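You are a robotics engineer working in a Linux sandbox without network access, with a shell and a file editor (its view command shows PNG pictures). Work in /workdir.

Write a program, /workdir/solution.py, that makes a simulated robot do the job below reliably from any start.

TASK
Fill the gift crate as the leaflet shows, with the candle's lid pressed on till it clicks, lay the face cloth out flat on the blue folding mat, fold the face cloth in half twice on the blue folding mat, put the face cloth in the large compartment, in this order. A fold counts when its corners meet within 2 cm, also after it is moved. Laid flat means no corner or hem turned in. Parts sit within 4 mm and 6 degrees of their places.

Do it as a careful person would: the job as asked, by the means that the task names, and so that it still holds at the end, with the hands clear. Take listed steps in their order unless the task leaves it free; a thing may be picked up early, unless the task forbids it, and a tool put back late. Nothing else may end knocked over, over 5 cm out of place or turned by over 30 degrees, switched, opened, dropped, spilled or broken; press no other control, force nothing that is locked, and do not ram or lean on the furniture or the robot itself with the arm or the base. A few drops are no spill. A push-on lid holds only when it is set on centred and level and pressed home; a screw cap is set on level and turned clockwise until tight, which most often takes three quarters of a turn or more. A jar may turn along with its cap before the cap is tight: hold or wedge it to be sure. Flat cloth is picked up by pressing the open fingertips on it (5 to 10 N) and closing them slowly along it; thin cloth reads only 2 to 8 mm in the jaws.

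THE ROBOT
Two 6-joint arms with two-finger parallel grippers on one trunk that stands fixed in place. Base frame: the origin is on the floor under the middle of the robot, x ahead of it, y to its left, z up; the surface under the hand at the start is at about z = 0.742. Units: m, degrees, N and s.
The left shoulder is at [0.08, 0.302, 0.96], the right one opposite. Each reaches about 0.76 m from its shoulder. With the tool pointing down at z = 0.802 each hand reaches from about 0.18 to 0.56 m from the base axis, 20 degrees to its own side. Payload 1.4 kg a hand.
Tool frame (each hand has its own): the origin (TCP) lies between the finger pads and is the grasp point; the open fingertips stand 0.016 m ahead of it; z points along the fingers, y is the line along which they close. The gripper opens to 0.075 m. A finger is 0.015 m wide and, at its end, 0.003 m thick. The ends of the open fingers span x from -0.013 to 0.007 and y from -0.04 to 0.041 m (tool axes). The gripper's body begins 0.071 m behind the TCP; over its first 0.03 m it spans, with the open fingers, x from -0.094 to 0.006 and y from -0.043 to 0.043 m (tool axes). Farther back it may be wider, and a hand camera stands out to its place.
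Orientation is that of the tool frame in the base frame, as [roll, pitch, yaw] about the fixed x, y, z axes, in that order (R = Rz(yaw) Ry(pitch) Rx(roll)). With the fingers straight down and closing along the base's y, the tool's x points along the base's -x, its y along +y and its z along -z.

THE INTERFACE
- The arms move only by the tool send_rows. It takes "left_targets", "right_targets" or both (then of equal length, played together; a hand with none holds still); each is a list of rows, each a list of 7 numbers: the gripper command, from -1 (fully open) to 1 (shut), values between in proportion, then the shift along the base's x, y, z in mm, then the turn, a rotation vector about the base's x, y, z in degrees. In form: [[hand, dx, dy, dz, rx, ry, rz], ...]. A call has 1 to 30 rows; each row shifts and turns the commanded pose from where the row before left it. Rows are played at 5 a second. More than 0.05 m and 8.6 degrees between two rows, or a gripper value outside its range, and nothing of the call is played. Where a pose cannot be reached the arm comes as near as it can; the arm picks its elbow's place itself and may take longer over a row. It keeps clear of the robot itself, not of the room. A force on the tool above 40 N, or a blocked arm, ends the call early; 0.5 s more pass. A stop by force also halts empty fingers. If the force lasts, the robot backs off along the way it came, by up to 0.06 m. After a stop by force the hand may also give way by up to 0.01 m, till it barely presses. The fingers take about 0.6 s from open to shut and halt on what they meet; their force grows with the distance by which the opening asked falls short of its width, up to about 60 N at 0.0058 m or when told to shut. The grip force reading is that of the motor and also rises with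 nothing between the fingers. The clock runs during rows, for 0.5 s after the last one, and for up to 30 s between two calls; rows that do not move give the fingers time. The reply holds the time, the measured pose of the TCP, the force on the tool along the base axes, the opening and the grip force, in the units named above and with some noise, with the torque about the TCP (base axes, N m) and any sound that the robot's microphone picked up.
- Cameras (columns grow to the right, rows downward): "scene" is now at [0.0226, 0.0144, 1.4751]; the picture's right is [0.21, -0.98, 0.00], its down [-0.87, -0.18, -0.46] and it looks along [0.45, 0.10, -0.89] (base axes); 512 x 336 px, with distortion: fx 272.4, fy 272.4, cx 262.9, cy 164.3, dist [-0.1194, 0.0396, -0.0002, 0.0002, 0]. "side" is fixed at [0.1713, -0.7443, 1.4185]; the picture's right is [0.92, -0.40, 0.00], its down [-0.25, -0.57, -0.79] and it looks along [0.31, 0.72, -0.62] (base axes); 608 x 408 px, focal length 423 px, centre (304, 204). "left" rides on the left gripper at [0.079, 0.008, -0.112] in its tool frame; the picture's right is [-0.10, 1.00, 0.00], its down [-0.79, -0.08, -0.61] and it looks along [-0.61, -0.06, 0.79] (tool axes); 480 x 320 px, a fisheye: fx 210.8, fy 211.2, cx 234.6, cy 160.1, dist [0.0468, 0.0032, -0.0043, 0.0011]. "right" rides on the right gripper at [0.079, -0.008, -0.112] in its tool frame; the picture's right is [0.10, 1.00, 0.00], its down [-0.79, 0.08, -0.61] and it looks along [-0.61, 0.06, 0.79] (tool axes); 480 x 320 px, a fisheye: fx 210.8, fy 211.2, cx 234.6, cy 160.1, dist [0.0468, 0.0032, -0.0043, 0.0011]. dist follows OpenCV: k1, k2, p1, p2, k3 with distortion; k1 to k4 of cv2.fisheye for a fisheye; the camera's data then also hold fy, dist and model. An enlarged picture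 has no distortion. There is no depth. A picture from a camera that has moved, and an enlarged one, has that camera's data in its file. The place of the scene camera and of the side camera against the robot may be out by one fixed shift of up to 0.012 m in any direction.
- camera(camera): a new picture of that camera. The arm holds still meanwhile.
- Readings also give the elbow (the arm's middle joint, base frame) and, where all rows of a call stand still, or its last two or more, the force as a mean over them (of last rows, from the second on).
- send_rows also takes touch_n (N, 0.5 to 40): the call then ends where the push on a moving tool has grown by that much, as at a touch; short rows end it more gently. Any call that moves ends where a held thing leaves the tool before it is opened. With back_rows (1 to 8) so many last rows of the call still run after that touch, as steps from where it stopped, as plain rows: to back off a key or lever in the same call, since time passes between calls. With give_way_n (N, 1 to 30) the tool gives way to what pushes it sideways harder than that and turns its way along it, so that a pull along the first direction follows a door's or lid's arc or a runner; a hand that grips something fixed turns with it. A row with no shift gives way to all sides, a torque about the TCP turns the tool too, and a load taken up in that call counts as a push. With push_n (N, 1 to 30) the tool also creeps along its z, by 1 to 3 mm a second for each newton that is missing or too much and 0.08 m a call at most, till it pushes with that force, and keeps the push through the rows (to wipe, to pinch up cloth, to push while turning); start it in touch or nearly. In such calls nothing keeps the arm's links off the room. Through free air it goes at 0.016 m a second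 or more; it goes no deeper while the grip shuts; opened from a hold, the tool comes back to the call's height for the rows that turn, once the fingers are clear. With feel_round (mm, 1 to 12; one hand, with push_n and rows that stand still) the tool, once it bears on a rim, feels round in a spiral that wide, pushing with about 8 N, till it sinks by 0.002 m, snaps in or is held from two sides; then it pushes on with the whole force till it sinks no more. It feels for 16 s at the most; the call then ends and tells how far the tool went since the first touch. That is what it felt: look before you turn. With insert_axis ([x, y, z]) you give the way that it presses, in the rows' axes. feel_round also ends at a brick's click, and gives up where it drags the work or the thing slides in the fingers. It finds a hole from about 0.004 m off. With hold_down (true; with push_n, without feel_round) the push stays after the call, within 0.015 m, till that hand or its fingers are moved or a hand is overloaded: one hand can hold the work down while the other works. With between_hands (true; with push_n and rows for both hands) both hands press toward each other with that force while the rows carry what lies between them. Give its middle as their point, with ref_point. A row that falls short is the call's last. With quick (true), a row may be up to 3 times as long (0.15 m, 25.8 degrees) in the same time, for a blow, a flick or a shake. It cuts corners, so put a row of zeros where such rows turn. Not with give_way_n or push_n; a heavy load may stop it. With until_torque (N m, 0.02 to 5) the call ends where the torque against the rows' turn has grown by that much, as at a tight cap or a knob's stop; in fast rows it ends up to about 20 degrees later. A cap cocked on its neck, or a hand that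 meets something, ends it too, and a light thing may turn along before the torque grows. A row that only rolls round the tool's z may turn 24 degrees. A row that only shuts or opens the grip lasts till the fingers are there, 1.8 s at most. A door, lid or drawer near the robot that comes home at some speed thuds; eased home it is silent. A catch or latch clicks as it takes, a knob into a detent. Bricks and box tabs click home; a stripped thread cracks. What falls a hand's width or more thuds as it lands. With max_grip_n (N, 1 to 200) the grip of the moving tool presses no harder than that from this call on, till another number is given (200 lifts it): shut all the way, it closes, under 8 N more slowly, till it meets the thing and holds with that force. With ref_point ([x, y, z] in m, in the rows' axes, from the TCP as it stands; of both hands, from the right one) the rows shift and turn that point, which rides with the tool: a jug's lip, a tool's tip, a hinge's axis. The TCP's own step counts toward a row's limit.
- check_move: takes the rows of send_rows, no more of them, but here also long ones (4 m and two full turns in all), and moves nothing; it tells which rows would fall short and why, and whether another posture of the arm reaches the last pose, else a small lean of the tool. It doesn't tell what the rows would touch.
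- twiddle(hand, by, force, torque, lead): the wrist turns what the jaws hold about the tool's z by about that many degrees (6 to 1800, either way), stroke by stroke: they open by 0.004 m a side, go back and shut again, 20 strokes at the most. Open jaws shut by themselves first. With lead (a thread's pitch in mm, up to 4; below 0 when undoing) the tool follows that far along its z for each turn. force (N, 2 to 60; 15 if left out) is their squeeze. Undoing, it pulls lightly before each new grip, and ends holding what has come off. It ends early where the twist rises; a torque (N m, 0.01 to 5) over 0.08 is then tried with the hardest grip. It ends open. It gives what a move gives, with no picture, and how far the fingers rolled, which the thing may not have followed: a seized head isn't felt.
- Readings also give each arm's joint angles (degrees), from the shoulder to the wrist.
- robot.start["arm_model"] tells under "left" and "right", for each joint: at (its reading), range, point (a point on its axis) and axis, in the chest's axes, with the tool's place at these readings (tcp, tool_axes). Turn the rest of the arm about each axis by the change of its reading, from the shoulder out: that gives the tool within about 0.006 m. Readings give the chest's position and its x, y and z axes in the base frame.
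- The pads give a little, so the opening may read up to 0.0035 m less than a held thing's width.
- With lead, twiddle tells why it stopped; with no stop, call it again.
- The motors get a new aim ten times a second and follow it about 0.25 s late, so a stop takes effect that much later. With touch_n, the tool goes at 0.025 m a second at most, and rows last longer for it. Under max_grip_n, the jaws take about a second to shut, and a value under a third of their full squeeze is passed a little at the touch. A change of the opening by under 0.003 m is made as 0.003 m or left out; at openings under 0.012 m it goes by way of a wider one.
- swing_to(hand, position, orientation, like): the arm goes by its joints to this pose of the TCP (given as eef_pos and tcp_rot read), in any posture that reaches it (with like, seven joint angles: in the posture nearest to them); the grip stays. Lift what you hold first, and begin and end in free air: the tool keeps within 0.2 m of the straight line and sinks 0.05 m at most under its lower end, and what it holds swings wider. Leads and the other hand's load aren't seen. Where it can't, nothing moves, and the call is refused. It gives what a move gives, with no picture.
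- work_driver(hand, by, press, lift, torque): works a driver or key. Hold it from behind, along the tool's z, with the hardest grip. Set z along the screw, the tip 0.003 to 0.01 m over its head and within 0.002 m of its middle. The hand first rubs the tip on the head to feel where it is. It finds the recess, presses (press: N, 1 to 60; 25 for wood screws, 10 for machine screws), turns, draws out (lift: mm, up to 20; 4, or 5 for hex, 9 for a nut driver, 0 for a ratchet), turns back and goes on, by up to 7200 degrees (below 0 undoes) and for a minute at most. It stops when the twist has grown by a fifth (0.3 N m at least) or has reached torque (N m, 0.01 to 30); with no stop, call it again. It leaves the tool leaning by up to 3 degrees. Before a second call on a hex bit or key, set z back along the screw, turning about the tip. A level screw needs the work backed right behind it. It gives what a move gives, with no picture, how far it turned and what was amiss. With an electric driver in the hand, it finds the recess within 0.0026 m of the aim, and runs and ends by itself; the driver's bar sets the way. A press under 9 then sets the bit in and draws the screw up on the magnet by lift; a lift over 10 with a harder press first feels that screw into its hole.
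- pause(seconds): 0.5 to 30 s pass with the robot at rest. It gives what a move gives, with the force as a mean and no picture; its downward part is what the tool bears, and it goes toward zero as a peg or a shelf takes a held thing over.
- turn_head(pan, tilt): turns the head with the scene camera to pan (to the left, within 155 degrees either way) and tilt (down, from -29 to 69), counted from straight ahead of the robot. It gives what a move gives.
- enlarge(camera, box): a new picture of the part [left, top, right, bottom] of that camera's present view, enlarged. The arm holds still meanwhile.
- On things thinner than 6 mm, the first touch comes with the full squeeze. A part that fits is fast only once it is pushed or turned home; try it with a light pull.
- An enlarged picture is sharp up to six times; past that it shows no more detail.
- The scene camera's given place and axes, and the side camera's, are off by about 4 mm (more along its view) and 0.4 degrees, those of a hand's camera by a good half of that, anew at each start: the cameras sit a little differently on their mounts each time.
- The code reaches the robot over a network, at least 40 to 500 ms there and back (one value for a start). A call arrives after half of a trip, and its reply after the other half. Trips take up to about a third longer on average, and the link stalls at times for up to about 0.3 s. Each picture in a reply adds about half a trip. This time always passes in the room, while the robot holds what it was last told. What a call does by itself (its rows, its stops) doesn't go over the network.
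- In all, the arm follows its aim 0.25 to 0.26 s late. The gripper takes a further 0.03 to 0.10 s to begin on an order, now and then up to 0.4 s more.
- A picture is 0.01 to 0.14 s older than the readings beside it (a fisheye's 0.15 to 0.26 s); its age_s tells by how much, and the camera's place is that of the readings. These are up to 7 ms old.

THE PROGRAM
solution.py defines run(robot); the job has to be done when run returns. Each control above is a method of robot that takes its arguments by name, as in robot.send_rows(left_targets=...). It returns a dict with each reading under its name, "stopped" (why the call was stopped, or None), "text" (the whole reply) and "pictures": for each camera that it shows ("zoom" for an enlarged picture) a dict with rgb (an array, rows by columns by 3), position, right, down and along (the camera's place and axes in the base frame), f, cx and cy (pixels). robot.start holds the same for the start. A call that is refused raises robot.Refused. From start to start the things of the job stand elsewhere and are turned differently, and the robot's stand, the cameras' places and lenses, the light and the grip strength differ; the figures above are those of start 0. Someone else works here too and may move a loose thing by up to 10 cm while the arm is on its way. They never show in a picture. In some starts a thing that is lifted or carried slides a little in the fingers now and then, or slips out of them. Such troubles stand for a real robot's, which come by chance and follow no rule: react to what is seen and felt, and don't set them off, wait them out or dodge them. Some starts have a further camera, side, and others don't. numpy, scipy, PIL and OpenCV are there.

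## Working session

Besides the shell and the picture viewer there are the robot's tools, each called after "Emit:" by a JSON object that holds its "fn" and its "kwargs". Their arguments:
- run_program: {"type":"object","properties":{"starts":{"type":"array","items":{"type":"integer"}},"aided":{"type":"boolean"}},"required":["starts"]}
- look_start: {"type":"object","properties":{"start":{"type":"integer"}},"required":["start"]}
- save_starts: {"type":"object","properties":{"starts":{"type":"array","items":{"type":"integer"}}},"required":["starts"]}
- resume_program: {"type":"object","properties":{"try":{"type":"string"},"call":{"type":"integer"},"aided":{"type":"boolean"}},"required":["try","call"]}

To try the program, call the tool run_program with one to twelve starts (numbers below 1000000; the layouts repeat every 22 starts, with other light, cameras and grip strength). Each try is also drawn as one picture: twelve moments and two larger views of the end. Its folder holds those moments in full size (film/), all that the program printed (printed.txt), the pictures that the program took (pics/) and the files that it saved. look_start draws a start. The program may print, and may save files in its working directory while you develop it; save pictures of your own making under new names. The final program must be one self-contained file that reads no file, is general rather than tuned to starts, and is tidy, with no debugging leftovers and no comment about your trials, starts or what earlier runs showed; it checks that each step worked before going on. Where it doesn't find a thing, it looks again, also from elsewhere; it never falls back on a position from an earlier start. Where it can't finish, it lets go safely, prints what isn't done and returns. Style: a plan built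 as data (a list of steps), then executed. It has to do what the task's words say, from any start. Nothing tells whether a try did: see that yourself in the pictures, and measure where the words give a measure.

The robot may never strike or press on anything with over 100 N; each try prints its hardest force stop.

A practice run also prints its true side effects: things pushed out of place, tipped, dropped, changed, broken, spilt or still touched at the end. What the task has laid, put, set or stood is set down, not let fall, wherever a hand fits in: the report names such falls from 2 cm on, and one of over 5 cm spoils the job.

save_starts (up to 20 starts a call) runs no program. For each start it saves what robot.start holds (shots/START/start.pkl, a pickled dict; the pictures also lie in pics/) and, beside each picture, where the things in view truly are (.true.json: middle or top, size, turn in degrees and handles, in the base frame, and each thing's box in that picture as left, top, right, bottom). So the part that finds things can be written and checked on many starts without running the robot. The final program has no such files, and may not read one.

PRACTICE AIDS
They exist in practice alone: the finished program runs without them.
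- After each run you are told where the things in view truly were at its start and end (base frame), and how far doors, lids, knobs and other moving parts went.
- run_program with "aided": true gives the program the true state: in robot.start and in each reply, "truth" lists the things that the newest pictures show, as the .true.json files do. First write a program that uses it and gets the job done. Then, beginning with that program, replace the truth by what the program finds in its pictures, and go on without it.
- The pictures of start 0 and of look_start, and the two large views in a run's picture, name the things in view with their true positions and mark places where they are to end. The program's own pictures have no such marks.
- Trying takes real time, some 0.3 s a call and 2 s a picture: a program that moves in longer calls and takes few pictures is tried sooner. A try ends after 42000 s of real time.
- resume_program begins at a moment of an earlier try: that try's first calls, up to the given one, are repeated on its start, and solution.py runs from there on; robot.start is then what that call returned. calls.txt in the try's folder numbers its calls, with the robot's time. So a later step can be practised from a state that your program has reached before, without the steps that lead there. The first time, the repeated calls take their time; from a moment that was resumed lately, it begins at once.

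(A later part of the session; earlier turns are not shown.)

Emit:
{"fn": "run_program", "kwargs": {"starts": [2,6,15,20,18,4,12,7], "aided": true}}

```text
start 2: the program ran to its end; ended at 154 s after 100 calls; force stops 0; side effects: none; picture: runs/006_start2/film.png
truly, at the start (base frame, m): crate divider middle [0.449, -0.425, 0.771], turned 16.0 degrees; cork insert middle [0.763, -0.239, 0.753], turned -32.0 degrees; shower gel bottle middle [0.683, 0.18, 0.781], turned -94.0 degrees; lotion bottle middle [0.539, 0.352, 0.781], turned -173.0 degrees; lip balm stick middle [0.556, 0.415, 0.774], turned 67.0 degrees; bath salts jar middle [0.701, 0.359, 0.771], turned -90.0 degrees; travel candle middle [0.635, 0.474, 0.762], turned -21.0 degrees; candle lid middle [0.501, 0.478, 0.746], turned -23.0 degrees; face cloth middle [0.382, 0.375, 0.761], its own corners [[0.411, 0.445, 0.748], [0.327, 0.389, 0.743], [0.354, 0.234, 0.745], [0.475, 0.428, 0.744]], 33% lying open; blue folding mat top [0.48, 0.065, 0.742], turned -90.0 degrees; large compartment top [0.445, -0.23, 0.745], turned -90.0 degrees; gift crate middle [0.48, -0.23, 0.763], turned -90.0 degrees
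truly, at the end (base frame, m): crate divider middle [0.449, -0.425, 0.771], turned 16.0 degrees; cork insert middle [0.763, -0.239, 0.753], turned -32.0 degrees; shower gel bottle middle [0.683, 0.18, 0.781], turned -94.0 degrees; lotion bottle middle [0.539, 0.352, 0.781], turned -173.0 degrees; lip balm stick middle [0.556, 0.415, 0.774], turned 67.0 degrees; bath salts jar middle [0.701, 0.359, 0.771], turned -90.0 degrees; travel candle middle [0.635, 0.474, 0.762], turned -21.0 degrees; candle lid middle [0.501, 0.478, 0.746], turned -23.0 degrees; face cloth middle [0.439, -0.249, 0.763], its own corners [[0.387, -0.203, 0.764], [0.405, -0.262, 0.749], [0.362, -0.304, 0.751], [0.386, -0.324, 0.75]], 28% lying open; blue folding mat top [0.48, 0.065, 0.742], turned -90.0 degrees; large compartment top [0.445, -0.23, 0.745], turned -90.0 degrees; divider holder middle [0.449, -0.425, 0.748], turned 16.0 degrees; gift crate middle [0.48, -0.23, 0.763], turned -90.0 degrees

start 6: the program ran to its end; ended at 82 s after 62 calls; force stops 0; side effects: none; picture: runs/006_start6/film.png
truly, at the start (base frame, m): crate divider middle [0.491, -0.414, 0.771], turned -17.0 degrees; cork insert middle [0.766, -0.209, 0.753], turned -171.0 degrees; shower gel bottle middle [0.643, 0.303, 0.781], turned -177.0 degrees; lotion bottle middle [0.716, 0.438, 0.781], turned -16.0 degrees; lip balm stick middle [0.533, 0.373, 0.774], turned -174.0 degrees; bath salts jar middle [0.697, 0.184, 0.771], turned -45.0 degrees; travel candle middle [0.556, 0.29, 0.762], turned -104.0 degrees; candle lid middle [0.702, 0.284, 0.746], turned -54.0 degrees; face cloth middle [0.365, 0.35, 0.763], its own corners [[0.411, 0.401, 0.743], [0.32, 0.369, 0.743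], [0.309, 0.222, 0.743], [0.469, 0.378, 0.744]], 31% lying open; blue folding mat top [0.48, 0.065, 0.742], turned -90.0 degrees; large compartment top [0.445, -0.23, 0.745], turned -90.0 degrees; gift crate middle [0.48, -0.23, 0.763], turned -90.0 degrees; divider holder middle [0.491, -0.414, 0.748], turned -17.0 degrees
truly, at the end (base frame, m): crate divider middle [0.491, -0.414, 0.771], turned -17.0 degrees; cork insert middle [0.766, -0.209, 0.753], turned -171.0 degrees; shower gel bottle middle [0.643, 0.303, 0.781], turned -177.0 degrees; lotion bottle middle [0.716, 0.438, 0.781], turned -16.0 degrees; lip balm stick middle [0.533, 0.373, 0.774], turned -174.0 degrees; bath salts jar middle [0.697, 0.184, 0.771], turned -45.0 degrees; travel candle middle [0.556, 0.29, 0.762], turned -104.0 degrees; candle lid middle [0.702, 0.284, 0.746], turned -54.0 degrees; face cloth middle [0.515, 0.146, 0.756], its own corners [[0.497, 0.278, 0.744], [0.371, 0.08, 0.745], [0.458, 0.136, 0.745], [0.613, 0.178, 0.746]], 39% lying open; blue folding mat top [0.48, 0.065, 0.742], turned -90.0 degrees; large compartment top [0.445, -0.23, 0.745], turned -90.0 degrees; gift crate middle [0.48, -0.23, 0.763], turned -90.0 degrees; divider holder middle [0.491, -0.414, 0.748], turned -17.0 degrees
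EXC                    ~~~~~~~^^^^^^^^^^^^^^^^^^^^^^^^^^^^^^^^^^^^^^^^^^^^^^^^^^
  File "/workdir/dev/exp2.py", line 43, in tipdown
    raise Failed('reach %s'%p)
sol.Failed: reach [0.5907 0.203  0.742 ]

start 15: the program ran to its end; ended at 148 s after 99 calls; force stops 0; side effects: none; picture: runs/006_start15/film.png
truly, at the start (base frame, m): crate divider middle [0.37, -0.395, 0.771], turned 25.0 degrees; cork insert middle [0.616, -0.265, 0.753], turned -85.0 degrees; shower gel bottle middle [0.654, 0.181, 0.781], turned 132.0 degrees; lotion bottle middle [0.712, 0.244, 0.781], turned 22.0 degrees; lip balm stick middle [0.694, 0.373, 0.774], turned -142.0 degrees; bath salts jar middle [0.471, 0.449, 0.771], turned -6.0 degrees; travel candle middle [0.496, 0.292, 0.762], turned 90.0 degrees; candle lid middle [0.591, 0.34, 0.746], turned -40.0 degrees; face cloth middle [0.313, 0.328, 0.762], its own corners [[0.33, 0.402, 0.743], [0.26, 0.329, 0.743], [0.316, 0.188, 0.745], [0.394, 0.396, 0.746]], 33% lying open; blue folding mat top [0.43, 0.065, 0.742], turned -90.0 degrees; large compartment top [0.395, -0.23, 0.745], turned -90.0 degrees; gift crate middle [0.43, -0.23, 0.763], turned -90.0 degrees; divider holder middle [0.37, -0.395, 0.748], turned 25.0 degrees
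truly, at the end (base frame, m): crate divider middle [0.37, -0.395, 0.771], turned 25.0 degrees; cork insert middle [0.616, -0.265, 0.753], turned -85.0 degrees; shower gel bottle middle [0.654, 0.181, 0.781], turned 132.0 degrees; lotion bottle middle [0.712, 0.244, 0.781], turned 22.0 degrees; lip balm stick middle [0.694, 0.373, 0.774], turned -142.0 degrees; bath salts jar middle [0.471, 0.449, 0.771], turned -6.0 degrees; travel candle middle [0.496, 0.292, 0.762], turned 90.0 degrees; candle lid middle [0.591, 0.34, 0.746], turned -40.0 degrees; face cloth middle [0.386, -0.174, 0.764], its own corners [[0.302, -0.208, 0.764], [0.405, -0.019, 0.746], [0.26, -0.128, 0.779], [0.362, -0.324, 0.749]], 47% lying open; blue folding mat top [0.43, 0.065, 0.742], turned -90.0 degrees; large compartment top [0.395, -0.23, 0.745], turned -90.0 degrees; divider holder middle [0.37, -0.395, 0.748], turned 25.0 degrees; gift crate middle [0.43, -0.23, 0.763], turned -90.0 degrees

start 20: the program ran to its end; ended at 60 s after 46 calls; force stops 0; side effects: none; picture: runs/006_start20/film.png
truly, at the start (base frame, m): crate divider middle [0.392, -0.374, 0.771], turned -21.0 degrees; cork insert middle [0.617, -0.142, 0.753], turned -93.0 degrees; shower gel bottle middle [0.521, 0.357, 0.781], turned -173.0 degrees; lotion bottle middle [0.573, 0.482, 0.781], turned 116.0 degrees; lip balm stick middle [0.754, 0.431, 0.774], turned 150.0 degrees; bath salts jar middle [0.48, 0.448, 0.771], turned 104.0 degrees; travel candle middle [0.619, 0.313, 0.762], turned 176.0 degrees; candle lid middle [0.606, 0.416, 0.746], turned -136.0 degrees; face cloth middle [0.343, 0.455, 0.762], its own corners [[0.386, 0.506, 0.743], [0.294, 0.478, 0.743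], [0.286, 0.324, 0.743], [0.449, 0.489, 0.744]], 33% lying open; blue folding mat top [0.43, 0.115, 0.742], turned -90.0 degrees; large compartment top [0.395, -0.18, 0.745], turned -90.0 degrees; gift crate middle [0.43, -0.18, 0.763], turned -90.0 degrees; divider holder middle [0.392, -0.374, 0.748], turned -21.0 degrees
truly, at the end (base frame, m): crate divider middle [0.392, -0.374, 0.771], turned -21.0 degrees; cork insert middle [0.617, -0.142, 0.753], turned -93.0 degrees; shower gel bottle middle [0.521, 0.357, 0.781], turned -173.0 degrees; lotion bottle middle [0.573, 0.482, 0.781], turned 116.0 degrees; lip balm stick middle [0.754, 0.431, 0.774], turned 150.0 degrees; bath salts jar middle [0.48, 0.448, 0.771], turned 104.0 degrees; travel candle middle [0.619, 0.313, 0.762], turned 176.0 degrees; candle lid middle [0.606, 0.416, 0.746], turned -136.0 degrees; face cloth middle [0.343, 0.454, 0.762], its own corners [[0.386, 0.506, 0.743], [0.294, 0.478, 0.743], [0.289, 0.324, 0.743], [0.449, 0.489, 0.744]], 33% lying open; blue folding mat top [0.43, 0.115, 0.742], turned -90.0 degrees; large compartment top [0.395, -0.18, 0.745], turned -90.0 degrees; divider holder middle [0.392, -0.374, 0.748], turned -21.0 degrees; gift crate middle [0.43, -0.18, 0.763], turned -90.0 degrees
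EXC                     ~~~~~~~^^^^^^^^^^^^^^^^^^^^^^^^^^^^^^^^^^^^^^^^^^^^^^^^^
  File "/workdir/dev/exp2.py", line 43, in tipdown
    raise Failed('reach %s'%p)
sol.Failed: reach [0.2851 0.3487 0.742 ]

start 18: the program ran to its end; ended at 145 s after 100 calls; force stops 0; side effects: none; picture: runs/006_start18/film.png
truly, at the start (base frame, m): crate divider middle [0.381, -0.426, 0.771], turned 18.0 degrees; cork insert middle [0.617, -0.228, 0.753], turned -86.0 degrees; shower gel bottle middle [0.676, 0.306, 0.781], turned 138.0 degrees; lotion bottle middle [0.706, 0.385, 0.781], turned 106.0 degrees; lip balm stick middle [0.473, 0.322, 0.774], turned -75.0 degrees; bath salts jar middle [0.518, 0.416, 0.771], turned 121.0 degrees; travel candle middle [0.625, 0.124, 0.762], turned 118.0 degrees; candle lid middle [0.608, 0.432, 0.746], turned -34.0 degrees; face cloth middle [0.32, 0.368, 0.762], its own corners [[0.359, 0.428, 0.743], [0.27, 0.386, 0.743], [0.28, 0.232, 0.745], [0.42, 0.409, 0.744]], 33% lying open; blue folding mat top [0.43, 0.065, 0.742], turned -90.0 degrees; large compartment top [0.395, -0.23, 0.745], turned -90.0 degrees; gift crate middle [0.43, -0.23, 0.763], turned -90.0 degrees
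truly, at the end (base frame, m): crate divider middle [0.381, -0.426, 0.771], turned 18.0 degrees; cork insert middle [0.617, -0.228, 0.753], turned -86.0 degrees; shower gel bottle middle [0.676, 0.306, 0.781], turned 138.0 degrees; lotion bottle middle [0.706, 0.385, 0.781], turned 106.0 degrees; lip balm stick middle [0.473, 0.322, 0.774], turned -75.0 degrees; bath salts jar middle [0.518, 0.416, 0.771], turned 121.0 degrees; travel candle middle [0.625, 0.124, 0.762], turned 118.0 degrees; candle lid middle [0.608, 0.432, 0.746], turned -34.0 degrees; face cloth middle [0.395, -0.245, 0.761], its own corners [[0.363, -0.314, 0.763], [0.395, -0.281, 0.749], [0.302, -0.284, 0.773], [0.326, -0.323, 0.749]], 32% lying open; blue folding mat top [0.43, 0.065, 0.742], turned -90.0 degrees; large compartment top [0.395, -0.23, 0.745], turned -90.0 degrees; divider holder middle [0.381, -0.426, 0.748], turned 18.0 degrees; gift crate middle [0.43, -0.23, 0.763], turned -90.0 degrees

start 4: the program ran to its end; ended at 115 s after 89 calls; force stops 0; side effects: none; picture: runs/006_start4/film.png
truly, at the start (base frame, m): crate divider middle [0.415, -0.34, 0.771], turned 13.0 degrees; cork insert middle [0.642, -0.291, 0.753], turned 92.0 degrees; shower gel bottle middle [0.642, 0.187, 0.781], turned -109.0 degrees; lotion bottle middle [0.687, 0.447, 0.781], turned 56.0 degrees; lip balm stick middle [0.506, 0.582, 0.774], turned 130.0 degrees; bath salts jar middle [0.635, 0.273, 0.771], turned 27.0 degrees; travel candle middle [0.491, 0.372, 0.762], turned 54.0 degrees; candle lid middle [0.652, 0.387, 0.746], turned 9.0 degrees; face cloth middle [0.321, 0.353, 0.763], its own corners [[0.355, 0.423, 0.743], [0.277, 0.366, 0.743], [0.286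, 0.217, 0.745], [0.427, 0.383, 0.745]], 32% lying open; blue folding mat top [0.43, 0.115, 0.742], turned -90.0 degrees; large compartment top [0.395, -0.18, 0.745], turned -90.0 degrees; gift crate middle [0.43, -0.18, 0.763], turned -90.0 degrees; divider holder middle [0.415, -0.34, 0.748], turned 13.0 degrees
truly, at the end (base frame, m): crate divider middle [0.415, -0.34, 0.771], turned 13.0 degrees; cork insert middle [0.642, -0.291, 0.753], turned 92.0 degrees; shower gel bottle middle [0.642, 0.187, 0.781], turned -109.0 degrees; lotion bottle middle [0.687, 0.447, 0.781], turned 56.0 degrees; lip balm stick middle [0.506, 0.582, 0.774], turned 130.0 degrees; bath salts jar middle [0.635, 0.273, 0.771], turned 27.0 degrees; travel candle middle [0.491, 0.372, 0.762], turned 54.0 degrees; candle lid middle [0.652, 0.387, 0.746], turned 9.0 degrees; face cloth middle [0.375, 0.241, 0.759], its own corners [[0.307, 0.32, 0.754], [0.305, 0.297, 0.743], [0.321, 0.125, 0.745], [0.443, 0.152, 0.746]], 37% lying open; blue folding mat top [0.43, 0.115, 0.742], turned -90.0 degrees; large compartment top [0.395, -0.18, 0.745], turned -90.0 degrees; gift crate middle [0.43, -0.18, 0.763], turned -90.0 degrees
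EXC run
    P=tipdown(R,at_height(c.mean(0)+.06*n+(IN+.003)*e,MAT_Z),bearing(n))
  File "/workdir/dev/exp2.py", line 43, in tipdown
    raise Failed('reach %s'%p)
sol.Failed: reach [0.3816 0.1722 0.742 ]

start 12: the program ran to its end; ended at 159 s after 99 calls; force stops 0; side effects: none; picture: runs/006_start12/film.png
truly, at the start (base frame, m): crate divider middle [0.447, -0.521, 0.771], turned -8.0 degrees; cork insert middle [0.686, -0.339, 0.753], turned 105.0 degrees; shower gel bottle middle [0.441, 0.378, 0.781], turned -121.0 degrees; lotion bottle middle [0.64, 0.155, 0.781], turned -164.0 degrees; lip balm stick middle [0.505, 0.224, 0.774], turned 20.0 degrees; bath salts jar middle [0.554, 0.254, 0.771], turned -170.0 degrees; travel candle middle [0.624, 0.378, 0.762], turned -57.0 degrees; candle lid middle [0.585, 0.179, 0.746], turned -90.0 degrees; face cloth middle [0.379, 0.256, 0.761], its own corners [[0.405, 0.329, 0.745], [0.327, 0.268, 0.743], [0.358, 0.115, 0.745], [0.478, 0.307, 0.745]], 33% lying open; blue folding mat top [0.43, -0.035, 0.742], turned -90.0 degrees; large compartment top [0.395, -0.33, 0.745], turned -90.0 degrees; gift crate middle [0.43, -0.33, 0.763], turned -90.0 degrees
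truly, at the end (base frame, m): crate divider middle [0.447, -0.521, 0.771], turned -8.0 degrees; cork insert middle [0.686, -0.339, 0.753], turned 105.0 degrees; shower gel bottle middle [0.441, 0.378, 0.781], turned -121.0 degrees; lotion bottle middle [0.64, 0.155, 0.781], turned -164.0 degrees; lip balm stick middle [0.505, 0.224, 0.774], turned 20.0 degrees; bath salts jar middle [0.554, 0.254, 0.771], turned -170.0 degrees; travel candle middle [0.624, 0.378, 0.762], turned -57.0 degrees; candle lid middle [0.585, 0.179, 0.746], turned -90.0 degrees; face cloth middle [0.39, -0.279, 0.765], its own corners [[0.308, -0.317, 0.758], [0.404, -0.117, 0.746], [0.264, -0.239, 0.784], [0.346, -0.423, 0.75]], 47% lying open; blue folding mat top [0.43, -0.035, 0.742], turned -90.0 degrees; large compartment top [0.395, -0.33, 0.745], turned -90.0 degrees; divider holder middle [0.447, -0.521, 0.748], turned -8.0 degrees; gift crate middle [0.43, -0.33, 0.763], turned -90.0 degrees

start 7: the program ran to its end; ended at 192 s after 96 calls; force stops 0; side effects: none; picture: runs/006_start7/film.png
truly, at the start (base frame, m): crate divider middle [0.467, -0.516, 0.771], turned 16.0 degrees; cork insert middle [0.721, -0.439, 0.753], turned -53.0 degrees; shower gel bottle middle [0.657, 0.296, 0.781], turned 41.0 degrees; lotion bottle middle [0.585, 0.409, 0.781], turned 53.0 degrees; lip balm stick middle [0.567, 0.256, 0.774], turned -76.0 degrees; bath salts jar middle [0.603, 0.209, 0.771], turned 86.0 degrees; travel candle middle [0.696, 0.026, 0.762], turned -3.0 degrees; candle lid middle [0.526, 0.198, 0.746], turned 0.0 degrees; face cloth middle [0.367, 0.273, 0.762], its own corners [[0.399, 0.346, 0.743], [0.318, 0.29, 0.743], [0.327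, 0.138, 0.743], [0.47, 0.311, 0.744]], 33% lying open; blue folding mat top [0.48, -0.035, 0.742], turned -90.0 degrees; large compartment top [0.445, -0.33, 0.745], turned -90.0 degrees; gift crate middle [0.48, -0.33, 0.763], turned -90.0 degrees
truly, at the end (base frame, m): crate divider middle [0.467, -0.516, 0.771], turned 16.0 degrees; cork insert middle [0.721, -0.439, 0.753], turned -53.0 degrees; shower gel bottle middle [0.657, 0.296, 0.781], turned 41.0 degrees; lotion bottle middle [0.585, 0.409, 0.781], turned 53.0 degrees; lip balm stick middle [0.567, 0.256, 0.774], turned -76.0 degrees; bath salts jar middle [0.603, 0.209, 0.771], turned 86.0 degrees; travel candle middle [0.696, 0.026, 0.762], turned -3.0 degrees; candle lid middle [0.526, 0.198, 0.746], turned 0.0 degrees; face cloth middle [0.438, -0.318, 0.764], its own corners [[0.352, -0.291, 0.749], [0.464, -0.243, 0.787], [0.487, -0.234, 0.802], [0.461, -0.315, 0.809]], 28% lying open; blue folding mat top [0.48, -0.035, 0.742], turned -90.0 degrees; large compartment top [0.445, -0.33, 0.745], turned -90.0 degrees; divider holder middle [0.467, -0.516, 0.748], turned 16.0 degrees; gift crate middle [0.48, -0.33, 0.763], turned -90.0 degrees
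```

```bash
cd /workdir; for s in 2 6 15 20 18 4 12 7; do echo == $s; grep -E "CLOTH (flat|fold|end)|!|END|Error|Failed|no fix" runs/006_start$s/log.txt | cut -c1-190; done
```

```text
== 2
[61 79s] CLOTH flat [[-132, 144, 3], [-121, -132, 4], [130, -138, 4], [139, 124, 4]] 0.765 0.94 0.03 0.0297
[74 105s] CLOTH fold1 [[-122, 147, 3], [-109, -129, 3], [-153, -129, 7], [-172, 142, 7]] 0.762 0.57 0.0302 0.03
[87 131s] CLOTH fold2 [[-133, 11, 16], [-114, -115, 3], [-158, -114, 7], [-139, -142, 3]] 0.781 0.34 0.0302 0.03
[100 154s] CLOTH end [[-93, -268, 22], [-75, -327, 7], [-118, -369, 9], [-94, -389, 8]] 0.791 0.28 0.0302 0.03
[100 154s] END wall 1487 cpu 3
== 6
[52 68s]   ! send_rows stopped in row 3 (left hand): the held thing left the tool; the commanded pose is now the measured one []
[62 82s] CLOTH flat [[17, 213, 2], [-109, 15, 3], [-22, 71, 3], [133, 113, 4]] 0.784 0.39 0.0295 0.03
    raise Failed('reach %s'%p)
sol.Failed: reach [0.5907 0.203  0.742 ]
[62 82s] END wall 720 cpu 2
== 15
[61 75s] CLOTH flat [[-151, 147, 3], [-145, -131, 4], [100, -125, 3], [122, 128, 3]] 0.771 0.91 0.03 0.0302
[74 99s] CLOTH fold1 [[-141, 144, 3], [-135, -131, 3], [-191, -128, 2], [-181, 145, 7]] 0.762 0.57 0.0296 0.0302
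[85 120s] CLOTH fold2 [[-189, 22, 1], [-139, -118, 3], [-196, -114, 2], [-172, -140, 10]] 0.78 0.35 0.0299 0.0302
[99 148s] CLOTH end [[-128, -273, 22], [-25, -84, 4], [-170, -193, 37], [-68, -389, 7]] 0.796 0.47 0.0299 0.0297
[99 148s] END wall 1435 cpu 2
== 20
    raise Failed('reach %s'%p)
sol.Failed: reach [0.2851 0.3487 0.742 ]
[46 59s] END wall 293 cpu 2
== 18
[36 32s]   ! send_rows None ["left hand out of reach, approached as far as the arm can: row 5 (row 5: the arm would meet the robot's body; short by 0.009 m and 0.0 degrees)"]
[37 33s]   ! send_rows None ["left hand out of reach, approached as far as the arm can: row 1 (row 1: the arm would meet the robot's body; short by 0.01 m and 1.0 degrees)"]
[39 35s]   ! send_rows None ["left hand out of reach, approached as far as the arm can: row 1 (row 1: the arm would meet the robot's body; short by 0.003 m and 0.0 degrees)"]
[40 36s]   ! send_rows None ["left hand out of reach, approached as far as the arm can: row 1 (row 1: the arm would meet the robot's body; short by 0.004 m and 0.0 degrees)"]
[43 40s]   ! send_rows None ["left hand out of reach, approached as far as the arm can: row 1 (row 1: the arm would meet the robot's body; short by 0.004 m and 1.0 degrees)"]
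[61 70s] CLOTH flat [[-127, 168, 3], [-146, -109, 4], [101, -129, 11], [138, 117, 4]] 0.771 0.89 0.0301 0.0297
[73 95s] CLOTH fold1 [[-110, 163, 3], [-128, -112, 3], [-124, -108, 18], [-103, 163, 22]] 0.769 0.44 0.0297 0.0304
[86 120s] CLOTH fold2 [[-127, -106, 22], [-125, -100, 3], [-205, -71, 2], [-173, -123, 1]] 0.779 0.34 0.0297 0.0304
[100 144s] CLOTH end [[-67, -379, 21], [-35, -346, 7], [-128, -349, 31], [-104, -388, 7]] 0.78 0.32 0.0297 0.0297
[100 144s] END wall 1316 cpu 2
== 4
[36 30s]   ! send_rows None ["left hand out of reach, approached as far as the arm can: row 5 (row 5: the arm would meet the robot's body; short by 0.01 m and 0.0 degrees)"]
[37 30s]   ! send_rows None ["left hand out of reach, approached as far as the arm can: row 1 (row 1: the arm would meet the robot's body; short by 0.011 m and 1.0 degrees)"]
[63 78s] CLOTH flat [[-122, 205, 12], [-125, 182, 1], [-143, 44, 3], [118, 101, 3]] 0.786 0.47 0.0301 0.0301
[64 81s]   ! send_rows None ["right hand out of reach, approached as far as the arm can: row 10 (row 10: the arm would meet the robot's body; short by 0.017 m and 0.0 degrees)"]
[65 82s]   ! send_rows None ["right hand out of reach, approached as far as the arm can: row 1 (row 1: the arm would meet the robot's body; short by 0.009 m and 0.0 degrees)"]
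[67 84s]   ! send_rows None ["right hand out of reach, approached as far as the arm can: row 1 (row 1: the arm would meet the robot's body; short by 0.004 m and 0.0 degrees)"]
[71 96s]   ! send_rows None ["right hand out of reach, approached as far as the arm can: row 1 (row 1: the arm would meet the robot's body; short by 0.005 m and 2.0 degrees)"]
[76 99s]   ! send_rows None ['right hand out of reach, approached as far as the arm can: row 1 (row 1: the arm would meet the other arm; short by 0.004 m and 0.0 degrees)']
[77 99s] CLOTH fold1 [[-122, 205, 12], [-125, 182, 1], [-143, 44, 3], [117, 101, 3]] 0.786 0.47 0.0301 0.0301
[83 110s]   ! send_rows None ['left hand out of reach, approached as far as the arm can: row 8 (row 8: the arm would meet the other arm; short by 0.015 m and 0.0 degrees)']
[88 114s]   ! send_rows None ['left hand out of reach, approached as far as the arm can: row 4 (row 4: the arm would meet the other arm; short by 0.011 m and 1.0 degrees)']
[89 114s] CLOTH fold2 [[-123, 205, 12], [-125, 182, 1], [-109, 10, 3], [13, 37, 4]] 0.795 0.37 0.0298 0.0301
    raise Failed('reach %s'%p)
sol.Failed: reach [0.3816 0.1722 0.742 ]
[89 114s] END wall 754 cpu 2
== 12
[61 88s] CLOTH flat [[-143, 154, 3], [-143, -124, 4], [116, -126, 19], [129, 119, 7]] 0.771 0.89 0.0297 0.0297
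[74 114s] CLOTH fold1 [[-135, 151, 3], [-129, -127, 3], [-182, -118, 7], [-168, 155, 6]] 0.761 0.56 0.0297 0.03
[85 133s] CLOTH fold2 [[-173, 16, 15], [-131, -119, 3], [-184, -110, 7], [-159, -137, 5]] 0.785 0.34 0.0297 0.03
[99 158s] CLOTH end [[-122, -282, 16], [-26, -82, 4], [-166, -204, 42], [-84, -388, 8]] 0.796 0.47 0.0297 0.0304
[99 158s] END wall 1427 cpu 3
== 7
[60 104s] CLOTH flat [[-2, 207, 1], [-105, -50, 4], [90, -139, 4], [4, 121, 3]] 0.763 0.68 0.0303 0.0299
[73 139s] CLOTH fold1 [[-9, 249, 1], [-113, 82, 4], [62, -117, 10], [-8, 121, 3]] 0.782 0.57 0.0303 0.0299
[85 161s] CLOTH fold2 [[9, 99, 28], [-115, 85, 4], [65, -115, 12], [-2, 130, 13]] 0.805 0.41 0.0299 0.0299
[96 191s] CLOTH end [[-128, -256, 7], [-16, -208, 45], [7, -199, 60], [-19, -280, 67]] 0.811 0.28 0.0299 0.0303
[96 191s] END wall 1875 cpu 3
```

```bash
cd /workdir && ls && ls src dev runs
```

```text
dev
pics
runs
shots
solution.py
src
start0
view
dev:
__pycache__
base.py
cal.pkl
cal0.py
cal1.py
col.py
exp1.py
exp2.py
kp.py
lay.py
meas.py
mont.py
rig.py
show.py

runs:
003_start3
004_start3
004_start7
004_start9
005_start14
005_start15
005_start3
006_start12
006_start15
006_start18
006_start2
006_start20
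006_start4
006_start6
006_start7

src:
a_geom.py
b_view.py
d_rig.py
```

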